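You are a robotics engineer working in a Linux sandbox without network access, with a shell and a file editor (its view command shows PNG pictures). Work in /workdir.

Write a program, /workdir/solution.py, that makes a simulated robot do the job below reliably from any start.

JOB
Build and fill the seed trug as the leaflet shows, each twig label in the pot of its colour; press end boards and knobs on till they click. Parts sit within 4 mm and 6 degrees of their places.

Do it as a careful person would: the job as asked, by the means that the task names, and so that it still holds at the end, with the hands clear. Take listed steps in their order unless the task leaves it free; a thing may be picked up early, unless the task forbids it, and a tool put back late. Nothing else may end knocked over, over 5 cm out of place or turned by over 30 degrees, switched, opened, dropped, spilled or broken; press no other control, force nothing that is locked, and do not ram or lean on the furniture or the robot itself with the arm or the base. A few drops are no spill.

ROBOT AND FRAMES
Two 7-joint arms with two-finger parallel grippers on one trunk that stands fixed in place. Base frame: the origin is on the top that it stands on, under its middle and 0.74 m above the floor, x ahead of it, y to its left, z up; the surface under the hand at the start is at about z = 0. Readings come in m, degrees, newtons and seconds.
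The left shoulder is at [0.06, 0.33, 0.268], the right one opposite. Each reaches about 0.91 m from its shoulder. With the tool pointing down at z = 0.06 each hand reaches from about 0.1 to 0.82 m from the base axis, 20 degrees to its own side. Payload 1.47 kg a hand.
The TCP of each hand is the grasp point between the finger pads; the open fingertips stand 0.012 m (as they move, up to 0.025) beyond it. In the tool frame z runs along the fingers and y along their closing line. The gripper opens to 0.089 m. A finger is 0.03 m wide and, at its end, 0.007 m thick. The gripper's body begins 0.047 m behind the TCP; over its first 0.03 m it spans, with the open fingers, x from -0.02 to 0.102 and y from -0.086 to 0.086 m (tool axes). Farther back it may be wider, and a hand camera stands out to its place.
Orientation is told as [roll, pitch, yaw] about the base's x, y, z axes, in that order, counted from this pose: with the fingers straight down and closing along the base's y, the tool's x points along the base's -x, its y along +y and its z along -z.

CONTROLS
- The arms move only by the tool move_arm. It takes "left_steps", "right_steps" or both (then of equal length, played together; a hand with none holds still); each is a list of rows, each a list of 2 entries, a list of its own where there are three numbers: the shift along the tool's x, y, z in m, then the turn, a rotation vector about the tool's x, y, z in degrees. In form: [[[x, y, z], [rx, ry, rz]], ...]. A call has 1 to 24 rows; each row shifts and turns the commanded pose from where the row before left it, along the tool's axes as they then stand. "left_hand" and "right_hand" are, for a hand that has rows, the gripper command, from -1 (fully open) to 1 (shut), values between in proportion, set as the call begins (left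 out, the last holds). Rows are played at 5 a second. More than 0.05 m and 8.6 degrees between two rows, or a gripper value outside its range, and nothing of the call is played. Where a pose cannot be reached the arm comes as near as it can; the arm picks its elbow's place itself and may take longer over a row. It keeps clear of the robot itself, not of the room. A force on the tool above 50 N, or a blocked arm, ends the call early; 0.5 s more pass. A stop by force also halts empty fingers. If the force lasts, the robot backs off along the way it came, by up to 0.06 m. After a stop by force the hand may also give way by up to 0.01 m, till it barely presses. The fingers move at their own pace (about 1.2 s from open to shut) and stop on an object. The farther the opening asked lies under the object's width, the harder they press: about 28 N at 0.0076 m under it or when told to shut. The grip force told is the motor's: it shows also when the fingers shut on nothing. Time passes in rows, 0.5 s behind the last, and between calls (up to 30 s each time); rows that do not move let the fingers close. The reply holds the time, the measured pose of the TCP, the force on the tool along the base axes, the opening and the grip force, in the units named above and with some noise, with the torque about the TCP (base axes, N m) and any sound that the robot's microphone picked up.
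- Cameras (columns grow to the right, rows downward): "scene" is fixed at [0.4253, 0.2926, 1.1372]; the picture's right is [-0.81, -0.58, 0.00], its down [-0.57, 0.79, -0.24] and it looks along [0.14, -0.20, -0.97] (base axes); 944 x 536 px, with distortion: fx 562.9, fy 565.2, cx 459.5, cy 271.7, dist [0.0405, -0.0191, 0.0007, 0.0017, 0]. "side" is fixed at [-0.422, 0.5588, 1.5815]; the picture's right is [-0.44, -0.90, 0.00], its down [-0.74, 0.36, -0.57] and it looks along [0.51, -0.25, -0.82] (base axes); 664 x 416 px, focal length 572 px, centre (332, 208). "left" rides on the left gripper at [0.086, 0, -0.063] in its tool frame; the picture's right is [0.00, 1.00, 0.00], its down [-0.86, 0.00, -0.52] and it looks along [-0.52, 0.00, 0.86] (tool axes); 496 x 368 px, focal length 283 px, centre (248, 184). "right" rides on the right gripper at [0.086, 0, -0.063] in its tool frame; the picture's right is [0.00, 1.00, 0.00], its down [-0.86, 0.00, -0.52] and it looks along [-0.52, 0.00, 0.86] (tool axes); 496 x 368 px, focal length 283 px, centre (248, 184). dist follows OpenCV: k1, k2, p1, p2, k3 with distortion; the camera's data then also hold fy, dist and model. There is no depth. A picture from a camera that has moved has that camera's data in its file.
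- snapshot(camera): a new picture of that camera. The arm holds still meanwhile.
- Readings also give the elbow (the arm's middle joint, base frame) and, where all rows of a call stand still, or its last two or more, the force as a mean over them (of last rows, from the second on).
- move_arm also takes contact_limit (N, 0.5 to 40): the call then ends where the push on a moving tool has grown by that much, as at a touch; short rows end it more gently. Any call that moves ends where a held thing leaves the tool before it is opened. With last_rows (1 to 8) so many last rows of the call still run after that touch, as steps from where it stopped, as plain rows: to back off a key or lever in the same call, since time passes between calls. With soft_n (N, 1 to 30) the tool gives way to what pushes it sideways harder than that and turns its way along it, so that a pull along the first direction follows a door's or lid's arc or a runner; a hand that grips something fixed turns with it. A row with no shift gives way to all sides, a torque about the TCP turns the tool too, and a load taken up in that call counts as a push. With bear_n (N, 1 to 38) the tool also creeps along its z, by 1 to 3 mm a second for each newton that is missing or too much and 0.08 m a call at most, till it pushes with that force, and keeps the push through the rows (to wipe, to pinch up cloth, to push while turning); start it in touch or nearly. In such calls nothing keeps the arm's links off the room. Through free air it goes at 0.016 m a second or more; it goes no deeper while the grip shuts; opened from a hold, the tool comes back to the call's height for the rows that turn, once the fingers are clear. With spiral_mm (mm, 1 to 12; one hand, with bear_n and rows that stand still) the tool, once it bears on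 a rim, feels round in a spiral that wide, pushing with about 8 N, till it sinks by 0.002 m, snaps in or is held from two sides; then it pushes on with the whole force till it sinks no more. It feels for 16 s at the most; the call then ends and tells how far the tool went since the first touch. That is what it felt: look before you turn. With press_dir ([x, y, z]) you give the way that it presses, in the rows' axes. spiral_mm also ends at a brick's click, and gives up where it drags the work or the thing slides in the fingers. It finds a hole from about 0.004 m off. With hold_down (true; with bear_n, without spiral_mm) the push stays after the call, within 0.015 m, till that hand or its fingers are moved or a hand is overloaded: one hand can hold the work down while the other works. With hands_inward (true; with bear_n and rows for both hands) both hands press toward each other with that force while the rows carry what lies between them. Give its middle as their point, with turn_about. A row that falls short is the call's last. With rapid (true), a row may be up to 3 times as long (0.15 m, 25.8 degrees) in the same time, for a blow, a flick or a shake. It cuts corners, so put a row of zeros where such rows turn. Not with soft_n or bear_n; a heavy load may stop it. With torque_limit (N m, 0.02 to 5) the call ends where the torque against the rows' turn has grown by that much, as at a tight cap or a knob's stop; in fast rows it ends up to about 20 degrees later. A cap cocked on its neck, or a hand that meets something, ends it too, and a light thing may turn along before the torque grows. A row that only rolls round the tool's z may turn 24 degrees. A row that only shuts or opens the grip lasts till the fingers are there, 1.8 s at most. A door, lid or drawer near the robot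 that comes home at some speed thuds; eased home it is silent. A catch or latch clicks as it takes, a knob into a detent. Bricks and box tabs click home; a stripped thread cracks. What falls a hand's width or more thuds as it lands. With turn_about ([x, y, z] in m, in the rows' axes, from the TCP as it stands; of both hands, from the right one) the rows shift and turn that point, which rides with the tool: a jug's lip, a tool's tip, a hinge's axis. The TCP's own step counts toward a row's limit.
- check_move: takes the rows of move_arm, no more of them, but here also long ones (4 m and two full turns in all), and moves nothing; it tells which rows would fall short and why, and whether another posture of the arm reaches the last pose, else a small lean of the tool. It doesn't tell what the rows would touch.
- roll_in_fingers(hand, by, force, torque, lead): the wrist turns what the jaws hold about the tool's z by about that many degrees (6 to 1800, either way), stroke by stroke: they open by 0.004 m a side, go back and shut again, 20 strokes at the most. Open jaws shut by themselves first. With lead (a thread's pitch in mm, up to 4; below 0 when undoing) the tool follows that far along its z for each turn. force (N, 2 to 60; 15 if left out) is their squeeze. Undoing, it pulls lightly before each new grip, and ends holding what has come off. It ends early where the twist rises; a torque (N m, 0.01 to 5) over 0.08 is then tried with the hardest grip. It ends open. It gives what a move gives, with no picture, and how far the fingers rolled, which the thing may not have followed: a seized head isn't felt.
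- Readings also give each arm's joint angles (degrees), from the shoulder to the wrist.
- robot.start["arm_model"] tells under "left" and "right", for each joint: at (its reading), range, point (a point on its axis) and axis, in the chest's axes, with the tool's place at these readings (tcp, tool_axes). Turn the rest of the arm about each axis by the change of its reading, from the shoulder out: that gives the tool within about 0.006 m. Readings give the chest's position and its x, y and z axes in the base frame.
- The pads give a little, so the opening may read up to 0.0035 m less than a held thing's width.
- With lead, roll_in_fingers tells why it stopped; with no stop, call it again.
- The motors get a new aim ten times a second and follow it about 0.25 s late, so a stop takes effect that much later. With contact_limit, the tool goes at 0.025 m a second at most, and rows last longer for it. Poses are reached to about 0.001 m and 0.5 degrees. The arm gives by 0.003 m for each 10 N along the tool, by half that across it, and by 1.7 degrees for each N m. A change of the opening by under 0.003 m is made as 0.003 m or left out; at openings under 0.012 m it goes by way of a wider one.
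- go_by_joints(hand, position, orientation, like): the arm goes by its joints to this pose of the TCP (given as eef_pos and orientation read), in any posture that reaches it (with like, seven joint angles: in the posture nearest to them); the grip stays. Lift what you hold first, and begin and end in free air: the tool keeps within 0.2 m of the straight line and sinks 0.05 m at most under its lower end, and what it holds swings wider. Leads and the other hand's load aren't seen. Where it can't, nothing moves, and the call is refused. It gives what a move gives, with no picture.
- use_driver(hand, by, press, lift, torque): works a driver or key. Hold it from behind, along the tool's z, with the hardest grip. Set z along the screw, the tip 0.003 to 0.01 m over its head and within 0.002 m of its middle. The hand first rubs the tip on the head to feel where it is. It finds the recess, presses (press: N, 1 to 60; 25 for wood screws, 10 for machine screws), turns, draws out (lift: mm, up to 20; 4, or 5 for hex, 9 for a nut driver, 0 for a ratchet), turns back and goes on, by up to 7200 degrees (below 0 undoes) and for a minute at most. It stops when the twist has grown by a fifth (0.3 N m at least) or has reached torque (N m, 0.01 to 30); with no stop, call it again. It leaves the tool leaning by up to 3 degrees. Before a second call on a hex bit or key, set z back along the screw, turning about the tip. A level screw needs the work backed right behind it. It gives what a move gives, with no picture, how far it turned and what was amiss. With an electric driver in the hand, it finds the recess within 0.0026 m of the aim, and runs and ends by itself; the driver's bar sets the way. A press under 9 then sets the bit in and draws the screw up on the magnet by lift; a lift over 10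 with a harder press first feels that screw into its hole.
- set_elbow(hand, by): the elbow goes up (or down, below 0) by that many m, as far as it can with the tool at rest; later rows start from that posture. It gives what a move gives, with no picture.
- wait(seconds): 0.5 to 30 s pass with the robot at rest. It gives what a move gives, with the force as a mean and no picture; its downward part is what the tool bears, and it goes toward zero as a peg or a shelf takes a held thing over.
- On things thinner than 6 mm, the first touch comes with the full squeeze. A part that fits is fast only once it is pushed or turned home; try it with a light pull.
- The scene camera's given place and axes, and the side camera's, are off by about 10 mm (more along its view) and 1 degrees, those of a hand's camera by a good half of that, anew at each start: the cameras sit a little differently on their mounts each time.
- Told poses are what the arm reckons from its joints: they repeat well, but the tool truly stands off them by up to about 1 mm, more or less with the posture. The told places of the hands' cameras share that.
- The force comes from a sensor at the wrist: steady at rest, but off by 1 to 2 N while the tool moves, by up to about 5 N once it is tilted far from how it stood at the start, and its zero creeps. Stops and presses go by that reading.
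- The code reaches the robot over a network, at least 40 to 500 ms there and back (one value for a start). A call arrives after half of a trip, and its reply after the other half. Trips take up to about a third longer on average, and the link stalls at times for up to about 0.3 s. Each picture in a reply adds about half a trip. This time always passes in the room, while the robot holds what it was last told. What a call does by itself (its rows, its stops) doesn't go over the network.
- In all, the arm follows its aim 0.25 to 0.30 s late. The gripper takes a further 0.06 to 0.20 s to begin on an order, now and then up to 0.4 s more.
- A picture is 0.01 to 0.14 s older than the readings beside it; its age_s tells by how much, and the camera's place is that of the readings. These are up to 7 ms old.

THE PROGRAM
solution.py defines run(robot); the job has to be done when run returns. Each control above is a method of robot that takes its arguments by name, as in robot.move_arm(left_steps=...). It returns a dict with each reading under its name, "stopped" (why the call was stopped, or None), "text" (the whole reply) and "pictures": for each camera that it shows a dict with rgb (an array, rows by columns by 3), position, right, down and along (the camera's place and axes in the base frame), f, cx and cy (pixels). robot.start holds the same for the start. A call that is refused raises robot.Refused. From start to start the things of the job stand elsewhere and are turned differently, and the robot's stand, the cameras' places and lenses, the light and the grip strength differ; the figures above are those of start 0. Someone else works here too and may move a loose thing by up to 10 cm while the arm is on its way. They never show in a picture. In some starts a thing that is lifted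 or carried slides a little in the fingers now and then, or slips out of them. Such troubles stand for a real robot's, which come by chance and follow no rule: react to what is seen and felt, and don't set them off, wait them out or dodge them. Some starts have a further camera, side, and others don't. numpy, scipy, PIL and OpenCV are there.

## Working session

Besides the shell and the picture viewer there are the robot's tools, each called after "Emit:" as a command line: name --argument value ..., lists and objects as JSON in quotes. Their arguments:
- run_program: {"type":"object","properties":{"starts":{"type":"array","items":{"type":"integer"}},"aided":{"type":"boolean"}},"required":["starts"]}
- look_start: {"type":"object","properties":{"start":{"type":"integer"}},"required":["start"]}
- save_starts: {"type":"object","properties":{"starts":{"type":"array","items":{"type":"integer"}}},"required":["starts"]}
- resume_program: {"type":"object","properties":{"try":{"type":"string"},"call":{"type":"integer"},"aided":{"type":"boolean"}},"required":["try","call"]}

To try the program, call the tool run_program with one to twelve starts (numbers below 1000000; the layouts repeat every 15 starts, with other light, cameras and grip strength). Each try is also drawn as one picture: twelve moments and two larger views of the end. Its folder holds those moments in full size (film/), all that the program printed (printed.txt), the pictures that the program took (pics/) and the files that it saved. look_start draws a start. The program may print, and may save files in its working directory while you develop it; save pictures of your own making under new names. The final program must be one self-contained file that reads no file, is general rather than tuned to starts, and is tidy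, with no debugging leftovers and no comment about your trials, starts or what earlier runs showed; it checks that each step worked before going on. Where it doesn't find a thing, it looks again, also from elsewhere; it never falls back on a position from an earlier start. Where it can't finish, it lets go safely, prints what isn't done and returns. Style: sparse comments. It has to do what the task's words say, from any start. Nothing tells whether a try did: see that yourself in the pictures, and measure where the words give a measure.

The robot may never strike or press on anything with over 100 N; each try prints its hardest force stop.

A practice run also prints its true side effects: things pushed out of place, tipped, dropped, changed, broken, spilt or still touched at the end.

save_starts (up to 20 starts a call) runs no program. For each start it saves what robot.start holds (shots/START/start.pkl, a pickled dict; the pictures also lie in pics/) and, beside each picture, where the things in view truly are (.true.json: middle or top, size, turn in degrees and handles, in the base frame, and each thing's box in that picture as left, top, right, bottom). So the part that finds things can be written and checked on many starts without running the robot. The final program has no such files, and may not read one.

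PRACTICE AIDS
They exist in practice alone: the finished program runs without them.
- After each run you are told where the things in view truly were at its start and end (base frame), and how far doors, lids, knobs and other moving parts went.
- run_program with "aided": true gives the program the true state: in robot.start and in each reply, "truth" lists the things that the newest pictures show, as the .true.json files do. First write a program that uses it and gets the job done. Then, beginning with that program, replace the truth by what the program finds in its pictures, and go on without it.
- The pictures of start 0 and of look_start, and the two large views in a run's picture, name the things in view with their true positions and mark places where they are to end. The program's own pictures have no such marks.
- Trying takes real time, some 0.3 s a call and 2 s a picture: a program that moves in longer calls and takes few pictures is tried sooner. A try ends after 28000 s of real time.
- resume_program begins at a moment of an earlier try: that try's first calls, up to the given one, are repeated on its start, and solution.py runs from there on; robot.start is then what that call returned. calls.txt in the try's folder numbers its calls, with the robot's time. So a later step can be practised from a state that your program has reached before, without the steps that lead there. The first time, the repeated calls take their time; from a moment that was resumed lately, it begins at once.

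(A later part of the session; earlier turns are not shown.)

```bash
cd /workdir && cat src/10_geometry.py src/20_arm.py src/30_shapes.py
```

```text
"""Builds and fills the seed trug: finds each part by sight, fits it by sight and feel, and checks it."""
import contextlib
import copy
import functools
import itertools

import cv2
import numpy as np
from scipy.optimize import linear_sum_assignment
from scipy.spatial.transform import Rotation

MM = 0.001
UP = np.array([0.0, 0.0, 1.0])
CHANCE = np.random.default_rng(0)


class Trouble(Exception):
    """A step did not work."""


# ---------------------------------------------------------------- poses and boxes

def shift(x=0.0, y=0.0, z=0.0):
    pose = np.eye(4)
    pose[:3, 3] = x, y, z
    return pose


def turn(axis, degrees):
    pose = np.eye(4)
    i, j = {"x": (1, 2), "y": (2, 0), "z": (0, 1)}[axis]
    c, s = np.cos(np.radians(degrees)), np.sin(np.radians(degrees))
    pose[i, i], pose[i, j], pose[j, i], pose[j, j] = c, -s, s, c
    return pose


def flat(x, y, z, yaw=0.0):
    return shift(x, y, z) @ turn("z", yaw)


def twist(six):
    """The pose for a shift and a rotation vector, or one pose for each of many."""
    six = np.asarray(six, float)
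    pose = np.tile(np.eye(4), six.shape[:-1] + (1, 1))
    pose[..., :3, 3], pose[..., :3, :3] = six[..., :3], Rotation.from_rotvec(six[..., 3:]).as_matrix()
    return pose


def untwist(pose):
    return np.r_[pose[:3, 3], Rotation.from_matrix(pose[:3, :3]).as_rotvec()]


def inverse(pose):
    return np.linalg.inv(pose)


def apply(pose, points):
    return np.asarray(points) @ pose[:3, :3].T + pose[:3, 3]


def unit(v):
    return v / (np.linalg.norm(v, axis=-1, keepdims=True) + 1e-12)


def yaw_of(pose):
    return np.degrees(np.arctan2(pose[1, 0], pose[0, 0]))


def lean_of(pose):
    return np.degrees(np.arccos(np.clip(pose[2, 2], -1, 1)))


def apart(a, b):
    return np.linalg.norm(a[:3, 3] - b[:3, 3])


def angle_between(a, b):
    return np.degrees(Rotation.from_matrix(a[:3, :3].T @ b[:3, :3]).magnitude())


def raised(pose, by):
    return shift(z=by) @ pose


CORNERS = np.array(list(itertools.product((-1, 1), repeat=3)), float)


class Boxes:
    """Oriented boxes, each rounded off by a radius."""

    def __init__(self, poses=(), halves=(), radii=()):
        self.poses = np.reshape(poses, (-1, 4, 4))
        self.halves = np.reshape(halves, (-1, 3))
        self.radii = np.reshape(radii, -1)

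    def __len__(self):
        return len(self.poses)

    def __add__(self, other):
        return join([self, other])

    def at(self, poses):
        """Copies of the boxes at one pose or at each of many."""
        poses = np.reshape(poses, (-1, 1, 4, 4))
        return Boxes(poses @ self.poses, np.tile(self.halves, (len(poses), 1)), np.tile(self.radii, len(poses)))

    def grown(self, by):
        return Boxes(self.poses, self.halves, self.radii + by)

    def extents(self):
        return np.einsum("nij,nj->ni", abs(self.poses[:, :3, :3]), self.halves) + self.radii[:, None]

    def corners(self):
        local = CORNERS * (self.halves + self.radii[:, None])[:, None]
        return local @ self.poses[:, :3, :3].transpose(0, 2, 1) + self.poses[:, None, :3, 3]

    def bottom(self):
        return self.poses[:, 2, 3] - self.extents()[:, 2]

    def gaps(self, other, most=0.05):
        """For each box, a lower bound of its distance from the other boxes."""
        gaps = np.full(len(self), most)
        offset = other.poses[None, :, :3, 3] - self.poses[:, None, :3, 3]
        near = (abs(offset) < self.extents()[:, None] + other.extents()[None] + most).all(2)
        i, j = np.nonzero(near)
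        if not len(i):
            return gaps
        mine = self.poses[i, :3, :3].transpose(0, 2, 1)
        theirs = other.poses[j, :3, :3].transpose(0, 2, 1)
        offset = offset[i, j]
        crossed = np.cross(mine[:, :, None], theirs[:, None]).reshape(-1, 9, 3)
        axes = unit(np.concatenate([mine, theirs, crossed, offset[:, None]], 1))
        across = axes.transpose(0, 2, 1)
        room = (abs(offset[:, None] @ across) - self.halves[i, None] @ abs(mine @ across)
                - other.halves[j, None] @ abs(theirs @ across))[:, 0]
        room[abs(axes).sum(2) < 0.5] = -1.0
        np.minimum.at(gaps, i, room.max(1) - self.radii[i] - other.radii[j])
        return gaps

    def hide(self, eye, points):
        """Which points the boxes hide from the eye."""
        if not len(self) or not len(points):
            return np.zeros(len(points), bool)
        low, high = np.minimum(points.min(0), eye), np.maximum(points.max(0), eye)
        centres, extents = self.poses[:, :3, 3], self.extents()
        near = ((centres + extents > low) & (centres - extents < high)).all(1)
        axes = self.poses[near, :3, :3]
        start = (points[None] - centres[near, None]) @ axes
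        way = (eye - points)[None] @ axes + 1e-12
        half = (self.halves + self.radii[:, None])[near, None]
        a, b = (-half - start) / way, (half - start) / way
        return (np.minimum(a, b).max(2).clip(0) < np.maximum(a, b).min(2).clip(None, 1)).any(0)


def join(groups):
    groups = [Boxes(), *groups]
    return Boxes(*(np.concatenate([getattr(g, part) for g in groups]) for part in ("poses", "halves", "radii")))


# Sizes of shapes are written in mm.

def block(x0, x1, y0, y1, z0, z1):
    low, high = np.array([x0, y0, z0]) * MM, np.array([x1, y1, z1]) * MM
    return Boxes(shift(*(low + high) / 2), abs(high - low) / 2, 0.0)


def bar(a, b, width=0.0, depth=0.0, radius=0.0):
    a, b = np.array(a) * MM, np.array(b) * MM
    along = unit(b - a)
    side = unit(np.cross(along, np.eye(3)[abs(along).argmin()]))
    pose = shift(*(a + b) / 2)
    pose[:3, :3] = np.stack([np.cross(side, along), side, along], 1)
    return Boxes(pose, [width * MM / 2, depth * MM / 2, np.linalg.norm(b - a) / 2], radius * MM)


def drum(radius, z0, z1, sides=8):
    half = radius * np.tan(np.pi / sides)
    return block(-radius, radius, -half, half, z0, z1).at([turn("z", 360 * k / sides) for k in range(sides // 2)])


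# ---------------------------------------------------------------- the robot's body

HANDS = ("left", "right")
FULL_OPENING = 0.0888
LINKS = np.array([[0, 0, 0], [0, 0, 0], [0, 0, 293], [52.5, 0, 0], [-77.5, 0, 342.5], [0, 0, 0], [-76, 0, 97]]) * MM
TOOL = shift(z=0.1498) @ turn("z", 180)
FINGERS_DOWN = turn("y", 180)
LENS = shift(0.086, 0, -0.063) @ turn("y", -31.1) @ turn("z", 90)
LINK_BOXES = {
    1: bar((0, -45, 0), (0, 45, 0), radius=75) + bar((0, 0, 0), (20, 0, 250), radius=85),
    3: join([bar((0, -45, 0), (0, 45, 0), radius=52), bar((0, 0, 0), (-77, 0, 120), radius=52),
             bar((-77, 0, 120), (-77, 0, 230), radius=47)]),
    4: bar((0, 0, -110), (0, 0, 0), depth=45, radius=45),
    5: bar((0, -40, 0), (0, 40, 0), radius=47) + bar((-76, 0, 5), (-76, 0, 65), radius=45),
}
MAST = join([drum(52, 0, 50), block(-130, 45, -32, 32, 0, 125), block(-65, -20, -22, 22, 0, 1000),
             block(-110, 80, -70, 70, 680, 1000)])
WALLS = block(-400, -230, -2000, 2000, 0, 2000) + block(1120, 1300, -2000, 2000, 0, 2000)
COLUMN = join([drum(65, 0, 16, 12), drum(53, 0, 300, 12), block(-95, -50, -30, 30, 0, 70)])
PALM = join([block(-23, 23, -53, 53, -77, -45), block(-31, 31, -53, 53, -115, -77),
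             block(-38, 38, -53, 53, -180, -115), block(-58, -30, -18, 18, -119, -79)])
CAMERA_BODY = block(72, 104, -14, 14, -96, -58) + bar((34, 0, -122), (82, 0, -88), 9, 9)


def finger_swing(opening):
    return np.arcsin((opening / 2 - 0.0089) / 0.055)


def tip_reach(opening):
    """How far the fingertips stand beyond the TCP."""
    return 0.055 * np.cos(finger_swing(opening)) - 0.030


def finger_boxes(opening):
    y, tip = opening / 2 / MM, tip_reach(opening) / MM
    swing = finger_swing(opening) + np.radians(26)
    knuckle = (0, 35 + 47 * np.sin(swing), -90 + 47 * np.cos(swing))
    finger = join([block(-15.3, 15.3, y, y + 7, tip - 38, tip), block(-10, 10, y, y + 14, tip - 38, tip - 13),
                   block(-15, 15, y + 1, y + 19, tip - 54, tip - 38),
                   bar((0, y + 14, tip - 48), knuckle, 8, 0, radius=7), bar(knuckle, (0, 35, -90), radius=8)])
    return finger.at([np.eye(4), turn("z", 180)])


def hand_boxes(opening):
    return finger_boxes(opening) + PALM + CAMERA_BODY


class Arm:
    """Kinematics of one arm; joint angles in degrees, many postures at a time."""

    def __init__(self, model, chest):
        self.shoulder = np.array(model["point"][0]) + chest
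        self.sign = np.sign(model["axis"][0][2])
        self.limits = np.array(model["range"]) + [[8, -8], [8, -8], [8, -8], [36, -25], [8, -8], [8, -8], [12, -12]]
        self.column = COLUMN.at(shift(*self.shoulder[:2]))

    def frames(self, joints):
        joints = np.radians(np.reshape(joints, (-1, 7)))
        pose, frames = shift(*self.shoulder), []
        for k in range(7):
            i, j, angle = (2, 0, joints[:, k]) if k % 2 else (0, 1, self.sign * joints[:, k])
            step = np.tile(shift(*LINKS[k]), (len(joints), 1, 1))
            step[:, i, i] = step[:, j, j] = np.cos(angle)
            step[:, j, i], step[:, i, j] = np.sin(angle), -np.sin(angle)
            pose = pose @ step
            frames.append(pose)
        return frames + [pose @ TOOL]

    def tool(self, joints):
        return self.frames(joints)[-1]

    def links(self, joints):
        """The links' boxes, one group for each link."""
        frames = self.frames(joints)
        return [boxes.at(frames[k]) for k, boxes in LINK_BOXES.items()]

    def first_guess(self, poses):
        along = poses[:, :3, 2]
        knee = poses[:, :3, 3] - 0.2468 * along - self.shoulder
        bearing = np.arctan2(knee[:, 1], knee[:, 0])
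        pitch = np.arctan2(along[:, 0] * np.cos(bearing) + along[:, 1] * np.sin(bearing), along[:, 2]) % (2 * np.pi)
        out = np.hypot(knee[:, 0], knee[:, 1]) + 0.076 * np.cos(pitch)
        height = knee[:, 2] - 0.076 * np.sin(pitch)
        upper, fore = np.hypot(0.0525, 0.293), np.hypot(0.0775, 0.3425)
        bend = np.arccos(np.clip((out ** 2 + height ** 2 - upper ** 2 - fore ** 2) / (2 * upper * fore), -1, 0.98))
        lift = np.arctan2(out, height) - np.arctan2(fore * np.sin(bend), upper + fore * np.cos(bend))
        joints = np.zeros((len(poses), 7))
        joints[:, 0] = self.sign * np.degrees(bearing)
        joints[:, 1] = np.degrees(lift) - 10.2
        joints[:, 3] = np.degrees(bend) + 22.9
        joints[:, 5] = np.degrees(pitch) - joints[:, 1] - joints[:, 3]
        rest = self.tool(joints)[:, :3, :3].transpose(0, 2, 1) @ poses[:, :3, :3]
        joints[:, 6] = self.sign * np.degrees(np.arctan2(rest[:, 1, 0] - rest[:, 0, 1], rest[:, 0, 0] + rest[:, 1, 1]))
        return joints

    def solve(self, poses):
        """Elbow-up postures for the tool poses, and which of them can be taken."""
        poses = np.reshape(poses, (-1, 4, 4))
        joints = self.first_guess(poses)
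        for _ in range(9):
            frames = self.frames(joints)
            tool = frames[-1]
            error = np.c_[poses[:, :3, 3] - tool[:, :3, 3],
                          0.1 * np.cross(tool[:, :3, :3], poses[:, :3, :3], axis=1).sum(2)]
            axes = np.stack([f[:, :3, 1] if k % 2 else self.sign * f[:, :3, 2] for k, f in enumerate(frames[:7])], 1)
            levers = tool[:, None, :3, 3] - np.stack([f[:, :3, 3] for f in frames[:7]], 1)
            jacobian = np.concatenate([np.cross(axes, levers), 0.2 * axes], 2)
            ease = -np.radians(joints) * [0, 0, 0.7, 0, 0.2, 0, 0]
            wanted = error - (ease[:, None] @ jacobian)[:, 0]
            square = jacobian.transpose(0, 2, 1) @ jacobian + 2e-6 * np.eye(6)
            step = ease + (jacobian @ np.linalg.solve(square, wanted[..., None]))[..., 0]
            joints += np.degrees(step / np.maximum(1, abs(step).max(1, keepdims=True) / 0.5))
        joints = (joints + 180) % 360 - 180
        within = ((joints > self.limits[:, 0]) & (joints < self.limits[:, 1])).all(1)
        return joints, within & (abs(error).max(1) < 0.001) & (abs(joints[:, 2]) < 45)


# ---------------------------------------------------------------- the shapes of the parts

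PAINTS = {"red": (1.3, -0.3), "yellow": (0.38, -1.4), "blue": (-0.35, 0.37),
          "purple": (0.62, 0.65), "white": (0.21, -0.22), "green": (-0.55, -0.75)}
SURFACES = ("none", "any", "paint", "wood", "pale", "sage", "dark", "ruddy", "soil", "print", *PAINTS)
EDGE = np.dtype([("point", float, 3), ("along", float, 3), ("out", float, 3), ("faces", float, (2, 3)),
                 ("surface", int), ("sharp", bool), ("depth", float)])


def edge(a, b, faces, surface, depth, sharp=True, spacing=7.0):
    """Samples of the edge from a to b, where two faces with these normals meet."""
    a, b = np.array(a, float), np.array(b, float)
    count = int(np.ceil(np.linalg.norm(b - a) / spacing))
    samples = np.zeros(count, EDGE)
    samples["point"] = (a + (b - a) * (np.arange(count)[:, None] + 0.5) / count) * MM
    samples["along"], samples["faces"], samples["sharp"] = unit(b - a), unit(np.array(faces, float)), sharp
    samples["surface"], samples["depth"] = SURFACES.index(surface), depth * MM
    samples["out"] = unit(samples["faces"].sum(1))
    return samples


def placed(edges, pose):
    edges = edges.copy()
    edges["point"] = apply(pose, edges["point"])
    for direction in ("along", "out", "faces"):
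        edges[direction] = edges[direction] @ pose[:3, :3].T
    return edges


def prism(outline, z0, z1, surface, depth, corners=True):
    """Edges of a prism whose outline runs anticlockwise, or clockwise round a hole."""
    points = np.c_[outline, np.zeros(len(outline))]
    ends = np.roll(points, -1, 0)
    sides = np.cross(ends - points, UP)
    edges = []
    for k, (a, b) in enumerate(zip(points, ends)):
        edges += [edge(a + z * UP, b + z * UP, (face, sides[k]), surface, depth) for z, face in ((z0, -UP), (z1, UP))]
        if corners:
            edges.append(edge(a + z0 * UP, a + z1 * UP, (sides[k - 1], sides[k]), surface, depth))
    return np.concatenate(edges)


def upright(half_outline, thickness, surface, depth):
    """Edges of a board that stands along x, from the right half of its outline."""
    outline = half_outline + [(-x, z) for x, z in reversed(half_outline)]
    return placed(prism(outline, -thickness / 2, thickness / 2, surface, depth), turn("x", 90))


def oblong(x0, x1, y0, y1):
    return [(x0, y0), (x1, y0), (x1, y1), (x0, y1)]


def lathe(profile, surface, depth, sides=24):
    """Edges of a turned shape; the profile of (radius, height) runs with the material on its left."""
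    profile = np.array([(r, 0, z) for r, z in profile], float)
    normals = unit(np.cross([0, 1, 0], np.diff(profile, axis=0)))
    facet = [turn("z", side * 180 / sides)[:3, :3] for side in (-1, 1)]
    edges = []
    for k, normal in enumerate(normals):
        if abs(normal[0]) > 0.3 and np.linalg.norm(profile[k + 1] - profile[k]) > 3:
            edges.append(edge(profile[k], profile[k + 1], [f @ normal for f in facet], surface, depth, False, 4.0))
        if k:
            edges.append(edge(profile[k] - [0, 1, 0], profile[k] + [0, 1, 0], normals[k - 1:k + 1], surface, depth,
                              normals[k - 1] @ normal < 0.5))
    return np.concatenate([placed(np.concatenate(edges), turn("z", 360 * k / sides)) for k in range(sides)])


def hole(x, y, radius, z0, z1, surface, depth, sides):
    profile = [(radius + 1, z1), (radius, z1), (radius, z0), (radius + 1, z0)]
    edges = lathe(profile, surface, depth, sides)
    return placed(edges[edges["sharp"]], shift(x * MM, y * MM))


def band(radius, z, out, surface):
    """The line round a stick at which a colour ends, going up (1) or down (-1)."""
    line = edge((radius, -1, z), (radius, 1, z), [(1, 0, 0), (0, 0, 0)], surface, 4, False)
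    line["out"] = out * UP
    return np.concatenate([placed(line, turn("z", yaw)) for yaw in range(0, 360, 18)])


def both(edges):
    return np.concatenate([edges, placed(edges, turn("z", 180))])


def twice(boxes):
    return boxes.at([np.eye(4), turn("z", 180)])


class Shape:
    """What a part looks like and what room it takes; the origin lies under its middle."""

    def __init__(self, name, edges, boxes, heart, repeat=180, solid=None):
        self.name, self.boxes, self.repeat = name, boxes, repeat
        self.solid = boxes if solid is None else solid
        self.heart, self.heart_surface = np.array(heart[0]) * MM, SURFACES.index(heart[1])
        edges = np.concatenate(edges)
        beside = Boxes([shift(*p) for p in edges["point"] + 0.7 * MM * edges["out"]],
                       np.zeros((len(edges), 3)), np.zeros(len(edges)))
        self.edges = np.random.default_rng(0).permutation(edges[beside.gaps(self.solid, MM) > 0])
        self.radius = np.hypot(*self.edges["point"][:, :2].T).max()


POT_PLACES = {"red": (-66, 35), "yellow": (0, 35), "blue": (66, 35),
              "purple": (-66, -35), "white": (0, -35), "green": (66, -35)}

FLOOR = Shape(
    "floor",
    [prism(oblong(-125, 125, -84, 84), 0, 14, "wood", 8),
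     both(prism(oblong(99.7, 110.3, -30.5, 30.5)[::-1], 0, 14, "none", 2, corners=False)),
     both(prism(oblong(89.3, 97.5, -57.7, 57.7), 14, 32, "none", 3))],
    block(-125, 125, -84, 84, 0, 14) + twice(block(89.3, 97.5, -57.7, 57.7, 14, 32)), ((0, 0, 14), "wood"))

END_BOXES = join([block(-82, 82, -5, 5, 0, 15.5), block(-65.5, 65.5, -5, 5, 15.5, 36), block(-16, 16, -5, 5, 36, 112),
                  twice(block(74.8, 82, -5, 5, 15.5, 38)), block(-30, 30, -5, 5, -13, 0),
                  twice(block(-32, 0, -5, 5, 0, 90.7).at(shift(0.0655, 0, 0.036) @ turn("y", -33.08)))])
END = Shape(
    "end board",
    [upright([(82, 0), (82, 38), (76.3, 38), (74.8, 33), (74.8, 15.5), (65.5, 15.5), (65.5, 36), (16, 112)],
             10, "sage", 4),
     prism(oblong(-30, 30, -5, 5), -13, 0, "none", 3), lathe([(4, 113), (4, 133), (3, 134.5), (0, 134.5)], "none", 2, 16)],
    END_BOXES + drum(4, 112, 134, 4), ((0, 0, 50), "sage"), solid=END_BOXES + drum(2.7, 112, 133, 4))

SLAT = Shape(
    "slat", [upright([(98, 0), (99.4, 4), (99.4, 14), (110.6, 14), (110.6, 4), (112, 0), (123, 0), (123, 34)],
                     8, "pale", 3.5)],
    join([block(-123, 123, -4, 4, 14, 34), block(-99.4, 99.4, -4, 4, 0, 14), twice(block(110.7, 123, -4, 4, 0, 14))]),
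    ((0, 0, 30), "pale"))

PLATE = Shape(
    "pot plate",
    [prism(oblong(-99, 99, -65, 65), 0, 6, "wood", 5)] + [hole(x, y, 20.5, 0, 6, "wood", 4, 20)
                                                         for x, y in POT_PLACES.values()],
    join([block(-99, 99, -14.5, 14.5, 0, 6), twice(block(-99, 99, 55.5, 65, 0, 6)),
          twice(block(86.5, 99, -65, 65, 0, 6)), twice(block(20.5, 45.5, -65, 65, 0, 6))]), ((0, 0, 6), "wood"))

HANDLE = Shape(
    "handle", [prism(oblong(-122, 122, -11, 11), 0, 12, "wood", 7), both(hole(105, 0, 4.6, 0, 12, "none", 2, 12))],
    block(-122, 122, -11, 11, 0, 12), ((0, 0, 8), "wood"))

POT = Shape(
    "pot",
    [lathe([(0, 0), (15, 0), (16.9, 9)], "any", 6), lathe([(16.9, 9), (21.6, 32)], "paint", 6),
     lathe([(21.6, 32), (23.1, 33.5), (23.3, 44.5), (22.4, 45.8), (21.2, 46.2)], "paint", 2),
     lathe([(21.2, 46.2), (20.5, 45.6), (20.45, 43)], "none", 1),
     lathe([(20, 45), (20, 46.2), (0, 46.2)], "soil", 5)],
    drum(23.3, 32, 46.5, 12) + drum(21.6, 16, 32) + drum(18.3, 0, 16), ((0, 0, 42), "soil"), 0,
    drum(21, 32, 41) + drum(16, 16, 32) + drum(13.5, 0, 16))

LABEL = Shape(
    "label",
    [lathe([(0, 0), (3.5, 0), (4.5, 2), (4.5, 42)], "dark", 3.5, 16), lathe([(4.5, 42), (4.5, 71)], "wood", 3.5, 16),
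     lathe([(4.5, 71), (4.5, 86.5), (3.3, 88), (0, 88)], "paint", 3.5, 16),
     band(4.5, 42, 1, "dark"), band(4.5, 71, -1, "paint")],
    drum(4.5, 0, 88, 4), ((0, 0, 57), "any"), 0, drum(3, 0, 87, 4))

KNOB = Shape(
    "knob", [lathe([(0, 0), (9, 0), (9.7, 1.5), (9.7, 14.5), (8.6, 17), (6, 19), (0, 20)], "ruddy", 5)],
    drum(10, 0, 20), ((0, 0, 12), "ruddy"), 0, drum(8, 1, 16))

END_RACK = Shape("end rack", [prism(oblong(-60, 60, -48, 48), 0, 18, "dark", 6)],
                 block(-60, 60, -48, 48, 0, 18), ((0, 0, 18), "dark"))
RIDGES = ((13, 21), (31, 39))
SLAT_RACK = Shape(
    "slat rack", [prism(oblong(-50, 50, -41, 41), 0, 12, "dark", 5),
                  *[both(prism(oblong(-50, 50, *y), 12, 23, "none", 4)) for y in RIDGES]],
    block(-50, 50, -41, 41, 0, 23), ((0, 0, 12), "dark"),
    solid=join([block(-50, 50, -41, 41, 0, 12), *[twice(block(-50, 50, *y, 12, 23)) for y in RIDGES]]))
HOLDER = Shape("label holder", [prism(oblong(-118, 118, -17, 17), 0, 26, "dark", 7)],
               block(-118, 118, -17, 17, 0, 26), ((0, 0, 20), "any"))

LEAFLET_FACE = shift(0, -0.09, 0.006) @ turn("x", 58)
LEAFLET = Shape(
    "leaflet", [placed(prism(oblong(-212, 212, 0, 296), -2, 0, "pale", 7), LEAFLET_FACE)],
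    block(-215, 215, -6, 310, -8, 1).at(LEAFLET_FACE) + block(-195, 195, 50, 108, 0, 220), ((0, -11, 131), "print"), 360,
    block(-212, 212, 0, 296, -2, 0).at(LEAFLET_FACE))

STOCK = {END_RACK: [(END, shift(0, y, 0.018)) for y in (-0.027, 0.027)],
         SLAT_RACK: [(SLAT, shift(0, y, 0.012)) for y in (-0.026, 0.026)],
         HOLDER: [(LABEL, shift(0.04 * k - 0.1, 0, 0.005)) for k in range(6)]}
PLATE_STAND = 0.009
RESTS = {POT: [np.eye(4), shift(z=0.0146) @ turn("y", 76), shift(z=0.0465) @ turn("y", 180)],
         KNOB: [np.eye(4), shift(z=0.0097) @ turn("y", 90), shift(z=0.02) @ turn("y", 180)],
         LABEL: [shift(z=0.0045) @ turn("y", 90)],
         END: [shift(z=0.005) @ turn("x", 90)],
         SLAT: [np.eye(4), shift(z=0.004) @ turn("x", 90), shift(z=0.034) @ turn("x", 180)],
         HANDLE: [np.eye(4), shift(z=0.011) @ turn("x", 90)],
         PLATE: [np.eye(4), shift(z=PLATE_STAND)]}
PAINTED = {shape: np.array([apply(turn("z", yaw), (r * MM, 0, z * MM)) for yaw in range(0, 360, 15)])
           for shape, r, z in ((POT, 21.8, 45), (LABEL, 1.5, 83))}


class Thing:
    """A part where it is believed to be, with the things that rest in it."""

    def __init__(self, shape, pose, carrier=None):
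        self.shape, self.pose, self.carrier, self.load = shape, pose, None, []
        self.colour, self.tints, self.seen_from = "", [], np.inf
        self.rest_on(carrier)

    def __str__(self):
        return f"{self.colour} {self.shape.name}".strip()

    def rest_on(self, carrier):
        if self.carrier:
            self.carrier.load.remove(self)
        self.carrier = carrier
        if carrier:
            carrier.load.append(self)

    def with_load(self):
        return [self] + [thing for part in self.load for thing in part.with_load()]

    def move(self, pose):
        change = pose @ inverse(self.pose)
        for thing in self.with_load():
            thing.pose = change @ thing.pose

    def edges(self):
        edges = self.shape.edges.copy()
        edges["surface"][edges["surface"] == SURFACES.index("paint")] = SURFACES.index(self.colour or "any")
        return edges

    def whole(self):
        """Its shape in its colour, together with what rests in it."""
        if not self.load or self.shape is HOLDER:
            shape = copy.copy(self.shape)
            shape.edges = self.edges()
            return shape
        parts = [(part.shape, inverse(self.pose) @ part.pose) for part in self.with_load()]
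        return Shape(self.shape.name, [placed(shape.edges, pose) for shape, pose in parts],
                     join(shape.boxes.at(pose) for shape, pose in parts), ((0, 0, 25), "any"),
                     solid=join(shape.solid.at(pose) for shape, pose in parts))

    def boxes(self):
        return self.shape.boxes.at(self.pose)

    def solid(self):
        return self.shape.solid.at(self.pose)
```

```bash
cd /workdir && cat src/40_sight.py
```

```text
# ---------------------------------------------------------------- seeing

TABLE = ((-0.14, 1.1), (-0.46, 0.46))
RESTING = np.array([0.02, 0.02, 0.0002, 0.001, 0.001, 0.2])
NUDGED = np.array([0.003, 0.003, 0.0002, 0.001, 0.001, 0.03])
MOUNTING = np.array([0.008, 0.008, 0.012, 0.017, 0.017, 0.017])
POSTURE = np.array([0.0006, 0.0006, 0.0006, 0.0015, 0.0015, 0.0015])
SETTLED = np.array([0.003, 0.003, 0.003, 0.06, 0.06, 0.06])
GRIPPED = np.array([0.004, 0.0005, 0.004, 0.004, 0.06, 0.004])


def ramp(values, zero, one):
    return np.clip((values - zero) / (one - zero), 0, 1)


def blurred(image, size):
    return cv2.blur(image.astype(np.float32), (size, size))


def grid(xs, ys, step):
    x, y = np.meshgrid(np.arange(*xs, step), np.arange(*ys, step))
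    return np.stack([x.ravel(), y.ravel(), np.zeros(x.size)], 1)


class Camera:
    """What is learned about a camera: how it sits on its mount, and how it shows the table's blue."""

    def __init__(self):
        self.pose = np.eye(4)
        self.table = None


class View:
    """One picture, with the robot's body as it stood then."""

    def __init__(self, picture, camera, body):
        self.camera, self.body, self.nudge = camera, body, np.eye(4)
        self.told = shift(*picture["position"])
        axes = np.transpose([picture["right"], picture["down"], picture["along"]])
        self.told[:3, :3] = Rotation.from_matrix(axes).as_matrix()
        self.lens = np.array([[picture["f"], 0, picture["cx"] - 0.5],
                              [0, picture.get("fy", picture["f"]), picture["cy"] - 0.5], [0, 0, 1]])
        rgb = np.asarray(picture["rgb"], np.float32)
        self.size = np.array(rgb.shape[1::-1])
        if "dist" in picture:
            maps = cv2.initUndistortRectifyMap(self.lens, np.array(picture["dist"], float), None, self.lens,
                                               tuple(self.size), cv2.CV_32FC1)
            rgb = cv2.remap(rgb, *maps, cv2.INTER_CUBIC, borderMode=cv2.BORDER_REPLICATE).clip(0, 255)
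        self.rgb = rgb
        logs = np.log(cv2.GaussianBlur(rgb, (0, 0), 0.8) + 2)
        if camera.table is None:
            spots = grid((0.15, 0.85), (-0.3, 0.3), 0.01)
            colours = self.read(logs, self.project(spots[self.frames(spots)]))
            blue = colours[:, 2] - colours[:, 0]
            camera.table = np.median(colours[blue > np.percentile(blue, 80) - 0.15], 0)
        self.logs = logs - camera.table
        self.surfaces = self.sort_surfaces()

    def sort_surfaces(self):
        r, g, b = self.logs.transpose(2, 0, 1)
        red, warm, light = r - g, r - b, (r + g + b) / 3
        timber = ramp(warm, 0.55, 0.7) * ramp(red, 0.1, 0.2) * ramp(red, 1.0, 0.8)
        other = ramp(np.hypot(red, b - g), 0.12, 0.25)
        other = np.maximum(other, ramp(light, -0.7, -1.0))
        pale = ramp(warm, 0.25, 0.38) * ramp(warm, 0.78, 0.65) * ramp(light, -1.0, -0.7) * ramp(red, 0.05, 0.14)
        ink = (cv2.dilate(light, np.ones((7, 7))) - light > 0.5) & (cv2.dilate(pale, np.ones((7, 7))) > 0.5)
        printed = ramp(blurred(ink, 25), 0.03, 0.1) * ramp(blurred(other < 0.25, 25), 0.3, 0.15)
        layers = [0 * r, other, other, timber, pale,
                  ramp(g - (r + b) / 2, 0.09, 0.15) * ramp(red, 0.2, 0.1),
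                  timber * ramp(light, 0.0, -0.2), ramp(red, 0.6, 0.8) * ramp(b - g, 0.25, 0.1),
                  ramp(warm, 0.15, 0.4) * ramp(light, -0.35, -0.65) * ramp(red, 0.95, 0.7) * ramp(red, -0.1, 0.1),
                  ramp(blurred(printed, 70), 0.5, 0.7)]
        for paint in PAINTS.values():
            likeness = (red + 1j * (b - g)) / complex(*paint)
            depth = ramp(abs(likeness), 0.45, 0.65) * ramp(abs(likeness), 2.0, 1.6)
            layers.append(depth * ramp(abs(np.angle(likeness)) * min(np.hypot(*paint) + 0.15, 1), 0.42, 0.25))
        return np.array([(255 * layer).astype(np.uint8) for layer in layers])

    @property
    def pose(self):
        return self.told @ self.camera.pose @ self.nudge

    @property
    def eye(self):
        return self.pose[:3, 3]

    def project(self, points):
        rays = apply(inverse(self.pose), points) @ self.lens.T
        return rays[..., :2] / np.maximum(rays[..., 2:], 1e-3)

    def frames(self, points, margin=4):
        pixels = self.project(points)
        ahead = apply(inverse(self.pose), points)[..., 2] > 0.02
        return ahead & ((pixels > margin) & (pixels < self.size - 1 - margin)).all(-1)

    @staticmethod
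    def read(image, pixels):
        x, y = np.rint(pixels).astype(int).T
        return image[y.clip(0, image.shape[0] - 1), x.clip(0, image.shape[1] - 1)]

    def free_of(self, boxes):
        """A mask of the pixels that these boxes do not cover."""
        mask = np.ones(self.size[::-1], np.uint8)
        corners = boxes.corners()
        ahead = apply(inverse(self.pose), corners)[..., 2] > 0.004
        for pixels, keep in zip(self.project(corners), ahead):
            if keep.sum() > 2:
                cv2.fillConvexPoly(mask, cv2.convexHull(pixels[keep].clip(-20000, 20000).astype(np.int32)), 0)
        mask[[0, -1]] = mask[:, [0, -1]] = 0
        return mask

    def outline(self, shape, poses, mask, samples):
        """For each pose, at how many samples the shape's colour ends on its outline, and out of how many."""
        edges = shape.edges[shape.edges["surface"] > 0][:samples]
        relative = (inverse(self.pose) @ poses).astype(np.float32)
        eyes = -(relative[:, None, :3, 3] @ relative[:, :3, :3])[:, 0]
        first, second = (eyes @ face.T > (face * edges["point"]).sum(1) for face in edges["faces"].transpose(1, 0, 2))
        pose, sample = np.nonzero(first != second)
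        cameras = (self.lens.astype(np.float32) @ relative[:, :3])[pose]
        shown, free = [], 1
        for offset in (-edges["depth"][:, None], np.maximum(edges["depth"][:, None], 0.005)):
            points = np.c_[edges["point"] + edges["out"] * offset, np.ones(len(edges))].astype(np.float32)
            rays = np.einsum("nij,nj->in", cameras, points[sample])
            x, y = (rays[:2] / np.maximum(rays[2], 1e-4) + 0.5).clip(0, self.size[:, None] - 1).astype(int)
            shown.append(self.surfaces[edges["surface"][sample], y, x] / 255)
            free = free * mask[y, x]
        found = np.bincount(pose, free * shown[0] * (1 - 0.8 * shown[1]), len(poses))
        return found, np.bincount(pose, 0.35 + 0.65 * free, len(poses))

    def find(self, shape, rest, covered, around=None, within=0.14):
        """Where the shape shows best, resting on the table as `rest` does, and how well."""
        mask = self.free_of(self.body + covered)
        step = 0.006 if shape.name == LEAFLET.name else 0.004
        spots = grid(*TABLE, step) if around is None else grid(*np.add.outer(around[:2], (-within, within)), step)
        heart = apply(rest, shape.heart)
        hearts = spots + heart * UP
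        pixels = self.project(hearts)
        standing = lean_of(rest) < 1
        shows = self.read(self.surfaces[shape.heart_surface if standing else SURFACES.index("any")], pixels) > 70
        spots = spots[self.frames(hearts) & shows & (self.read(mask, pixels) > 0)]
        centred = shift(-heart[0], -heart[1]) @ rest
        turn_step = np.degrees(1.7 * step / max(shape.radius, 0 if standing else 0.045))
        yaws = np.arange(0, (shape.repeat if standing else 360) or 1, turn_step)
        turned = np.array([turn("z", yaw) @ centred for yaw in yaws])
        if shape.name == LEAFLET.name and len(spots):
            turned = turned[turned[:, :3, :3] @ LEAFLET_FACE[:3, 2] @ unit(self.eye - np.median(spots, 0)) > 0.5]

        def spread(some, scale):
            turns = CHANCE.normal(size=(len(some), 1)) * np.radians(turn_step) * scale * 0.6 * (len(yaws) > 1)
            some[:, :3, :3] = Rotation.from_rotvec(turns * UP).as_matrix() @ some[:, :3, :3]
            some[:, :2, 3] += CHANCE.normal(size=(len(some), 2)) * step * scale * 0.6
            return some

        return best_pose({self: mask}, shape, turned, spots, spread)

    def visible_edges(self, thing, others):
        """The thing's edge samples that show in this view, and which of them lie on its outline."""
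        edges = placed(thing.edges(), thing.pose)
        sight = unit(self.eye - edges["point"])
        facing = np.einsum("nij,nj->ni", edges["faces"], sight) > 0
        outline = facing[:, 0] != facing[:, 1]
        keep = (outline | (facing[:, 0] & edges["sharp"])) & self.frames(edges["point"], 6)
        keep &= (abs((sight * edges["along"]).sum(1)) < 0.95) & (edges["surface"] != SURFACES.index("soil"))
        edges, outline, sight = edges[keep], outline[keep], sight[keep]
        lifted = edges["point"] + 0.3 * MM * edges["out"] + MM * sight
        keep = ~(thing.solid() + others + self.body).hide(self.eye, lifted)
        return edges[keep], outline[keep]

    def tint(self, thing, others):
        """The colour of the thing's paint as (weight, red, blue), if it shows."""
        points = apply(thing.pose, PAINTED[thing.shape])
        points = points[self.frames(points)]
        points = points[~(others + self.body).hide(self.eye, points)]
        if len(points) < len(PAINTED[thing.shape]) / 3:
            return []
        r, g, b = self.read(self.logs, self.project(points)).T
        return [(len(points) / np.linalg.norm(points[0] - self.eye) ** 4, np.median(r - g), np.median(b - g))]

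    def bare_table(self):
        """Spots on the table, and how far round each of them it shows bare."""
        spots = grid(*TABLE, 0.005)
        bare = (self.read(self.surfaces[SURFACES.index("any")], self.project(spots)) < 60) & self.frames(spots)
        bare = np.pad(bare.reshape(len(np.unique(spots[:, 1])), -1).astype(np.uint8), 1)
        return spots, 0.005 * cv2.distanceTransform(cv2.medianBlur(bare, 3), cv2.DIST_L2, 5)[1:-1, 1:-1].ravel()

    def match(self, edges, outline, reach):
        """Where the picture has an edge within reach of each sample: pixels, normals and weights."""
        pixels = self.project(edges["point"])
        along = unit(self.project(edges["point"] + MM * edges["along"]) - pixels)
        normals = along[:, ::-1] * [-1, 1]
        outward = self.project(edges["point"] + MM * edges["out"]) - pixels
        normals *= np.where((outward * normals).sum(1) < 0, -1, 1)[:, None]
        offsets = np.arange(-reach - 2, reach + 2.01, 0.5)
        line = pixels[:, None] + normals[:, None] * offsets[:, None]
        profile = np.mean([cv2.remap(self.rgb, (line + along[:, None] * k).astype(np.float32), None, cv2.INTER_CUBIC,
                                     borderMode=cv2.BORDER_REPLICATE) for k in (-1, 0, 1)], 0)
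        slope = np.linalg.norm(profile[:, 4:-2] - profile[:, 2:-4], axis=2)
        strength = slope[:, 1:-1] / (25 + profile[:, 4:-4].mean(2))
        peaks = (slope[:, 1:-1] >= slope[:, 2:]) & (slope[:, 1:-1] > slope[:, :-2])
        x, y = np.rint(line).clip(0, self.size - 1).astype(int).transpose(2, 0, 1)
        own = self.surfaces[edges["surface"][:, None], y, x] / 255
        fits = 0.15 + (own[:, :-8] - own[:, 8:]).clip(0) * outline[:, None]
        scores = np.sqrt(strength) * peaks * fits * np.exp(-(offsets[4:-4] / reach) ** 2)
        rows, best = np.arange(len(edges)), scores.argmax(1)
        a, b, c = (slope[rows, best + k] for k in range(3))
        found = offsets[4:-4][best] + (0.25 * (a - c) / (a - 2 * b + c - 1e-9)).clip(-0.5, 0.5)
        weights = ramp(strength[rows, best], 0.04, 0.25) * peaks[rows, best]
        return pixels + normals * found[:, None], normals, weights


def outline_scores(masks, shape, poses, samples):
    """How well the shape's outline shows at each pose, in the free parts of the views."""
    parts = np.array_split(poses, len(poses) * samples // 100000 + 1)
    found, count = np.sum([np.hstack([view.outline(shape, part, mask, samples) for part in parts])
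                           for view, mask in masks.items()], 0)
    return found / (count + 1)


def best_pose(masks, shape, turned, shifts, spread):
    """The pose, near one of the turned poses after one of the shifts, at which the outline shows best, and how well."""
    if not len(turned) or not len(shifts):
        return None, 0.0

    def scores(some, samples):
        return outline_scores(masks, shape, some, samples)

    def best(some, samples, keep):
        return some[np.argsort(-scores(some, samples))[:keep]]

    def moved(poses, by):
        poses[..., :3, 3] += by
        return poses

    total = (shape.edges["surface"] > 0).sum()
    samples = min(total, max(24, total // 12, 1500000 // len(turned) // len(shifts)))
    rough = np.array([scores(moved(np.tile(pose, (len(shifts), 1, 1)), shifts), samples) for pose in turned])
    i, j = np.unravel_index(np.argsort(-rough, None)[:4000], rough.shape)
    poses = best(moved(turned[i], shifts[j]), min(total, max(300, total // 3)), 60)
    for scale, keep in ((1.0, 20), (0.6, 8), (0.3, 1)):
        poses = best(np.concatenate([poses, spread(np.repeat(poses, 400 // len(poses), 0), scale)]), total, keep)
    return poses[0], scores(poses, total)[0]


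def solids(things, but=None):
    return join([thing.solid().grown(MM) for thing in things if thing is not but])


def leverage(frame, points, pulls):
    pulls = pulls @ frame[:3, :3]
    return np.c_[pulls, np.cross(apply(inverse(frame), points), pulls)]


def fit(views, slack, things, reaches=(4, 3, 2, 1.5), cameras=(), axes=None):
    """Moves each thing in `slack`, within its slack, till the edges of it and its load lie on those in the views.

    The listed cameras are set right on their mounts as well. The slack counts along the base's axes, or in the
    frames in `axes`. Returns the standard deviations that remain for each thing.
    """
    unknowns = [*slack, *cameras, *views]
    place = {unknown: slice(6 * k, 6 * k + 6) for k, unknown in enumerate(unknowns)}
    stiffness = np.concatenate([*slack.values(), *[MOUNTING] * len(cameras), *[POSTURE] * len(views)]) ** -2.0
    moved = np.concatenate([np.zeros(6 * len(slack)), *[untwist(camera.pose) for camera in cameras],
                            *[untwist(view.nudge) for view in views]])

    def frame_of(thing):
        return (axes or {}).get(thing, shift(*apply(thing.pose, thing.shape.heart)))

    owners = {part: thing for thing in sorted(slack, key=lambda t: -len(t.with_load())) for part in thing.with_load()}
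    for reach in reaches:
        matches = []
        for part, owner in owners.items():
            others = solids(things, part)
            for view in views:
                edges, outline = view.visible_edges(part, others)
                use = outline | (reach < 5)
                if use.sum() > 2:
                    found = view.match(edges[use], outline[use], reach)
                    matches.append((view, part, owner, apply(inverse(part.pose), edges["point"][use]), *found))
        for _ in range(4):
            normal, pull = np.diag(stiffness), -stiffness * moved
            for view, part, owner, local, pixels, normals, weights in matches:
                points = apply(part.pose, local)
                here, seen = view.project(points), apply(inverse(view.pose), points)
                misses = ((pixels - here) * normals).sum(1)
                pulls = np.c_[normals * view.lens[0, 0], -((here - view.lens[:2, 2]) * normals).sum(1)] / seen[:, 2:]
                pulls = pulls @ view.pose[:3, :3].T
                rows = {owner: leverage(frame_of(owner), points, pulls), view: -leverage(view.pose, points, pulls)}
                if view.camera in cameras:
                    rows[view.camera] = rows[view]
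                weights = weights / (1 + (misses / (0.3 * reach)) ** 2) ** 2 / 0.7 ** 2
                index = np.r_[tuple(place[unknown] for unknown in rows)]
                jacobian = np.hstack(list(rows.values()))
                normal[np.ix_(index, index)] += jacobian.T * weights @ jacobian
                pull[index] += jacobian.T @ (weights * misses)
            step = np.linalg.solve(normal, pull)
            moved += step
            poses = {part: frame_of(owner) @ twist(step[place[owner]]) @ inverse(frame_of(owner)) @ part.pose
                     for part, owner in owners.items()}
            for part, pose in poses.items():
                part.pose = pose
            for camera in cameras:
                camera.pose = camera.pose @ twist(step[place[camera]])
            for view in views:
                view.nudge = view.nudge @ twist(step[place[view]])
    deviations = np.sqrt(np.diag(np.linalg.inv(normal)))
    return {thing: deviations[place[thing]] for thing in slack}


def support(views, parts, things):
    """The share of the parts' outlines that the views bear out, and the number of samples that this rests on."""
    hits = []
    for part, view in itertools.product(parts, views):
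        edges, outline = view.visible_edges(part, solids(things, part))
        edges = edges[outline & (edges["surface"] > 0)]
        if len(edges):
            near = max(1.2, 1.1 * MM * view.lens[0, 0] / apart(view.pose, part.pose))
            pixels, normals, weights = view.match(edges, np.ones(len(edges), bool), np.ceil(2 * near))
            misses = abs(((pixels - view.project(edges["point"])) * normals).sum(1))
            x, y = np.rint(pixels - 2 * normals).clip(0, view.size - 1).astype(int).T
            hits.append((misses < near) & (weights > 0.15) & (view.surfaces[edges["surface"], y, x] > 60))
    hits = np.concatenate([[], *hits])
    return (hits.mean() if len(hits) else 0.0), len(hits)
```

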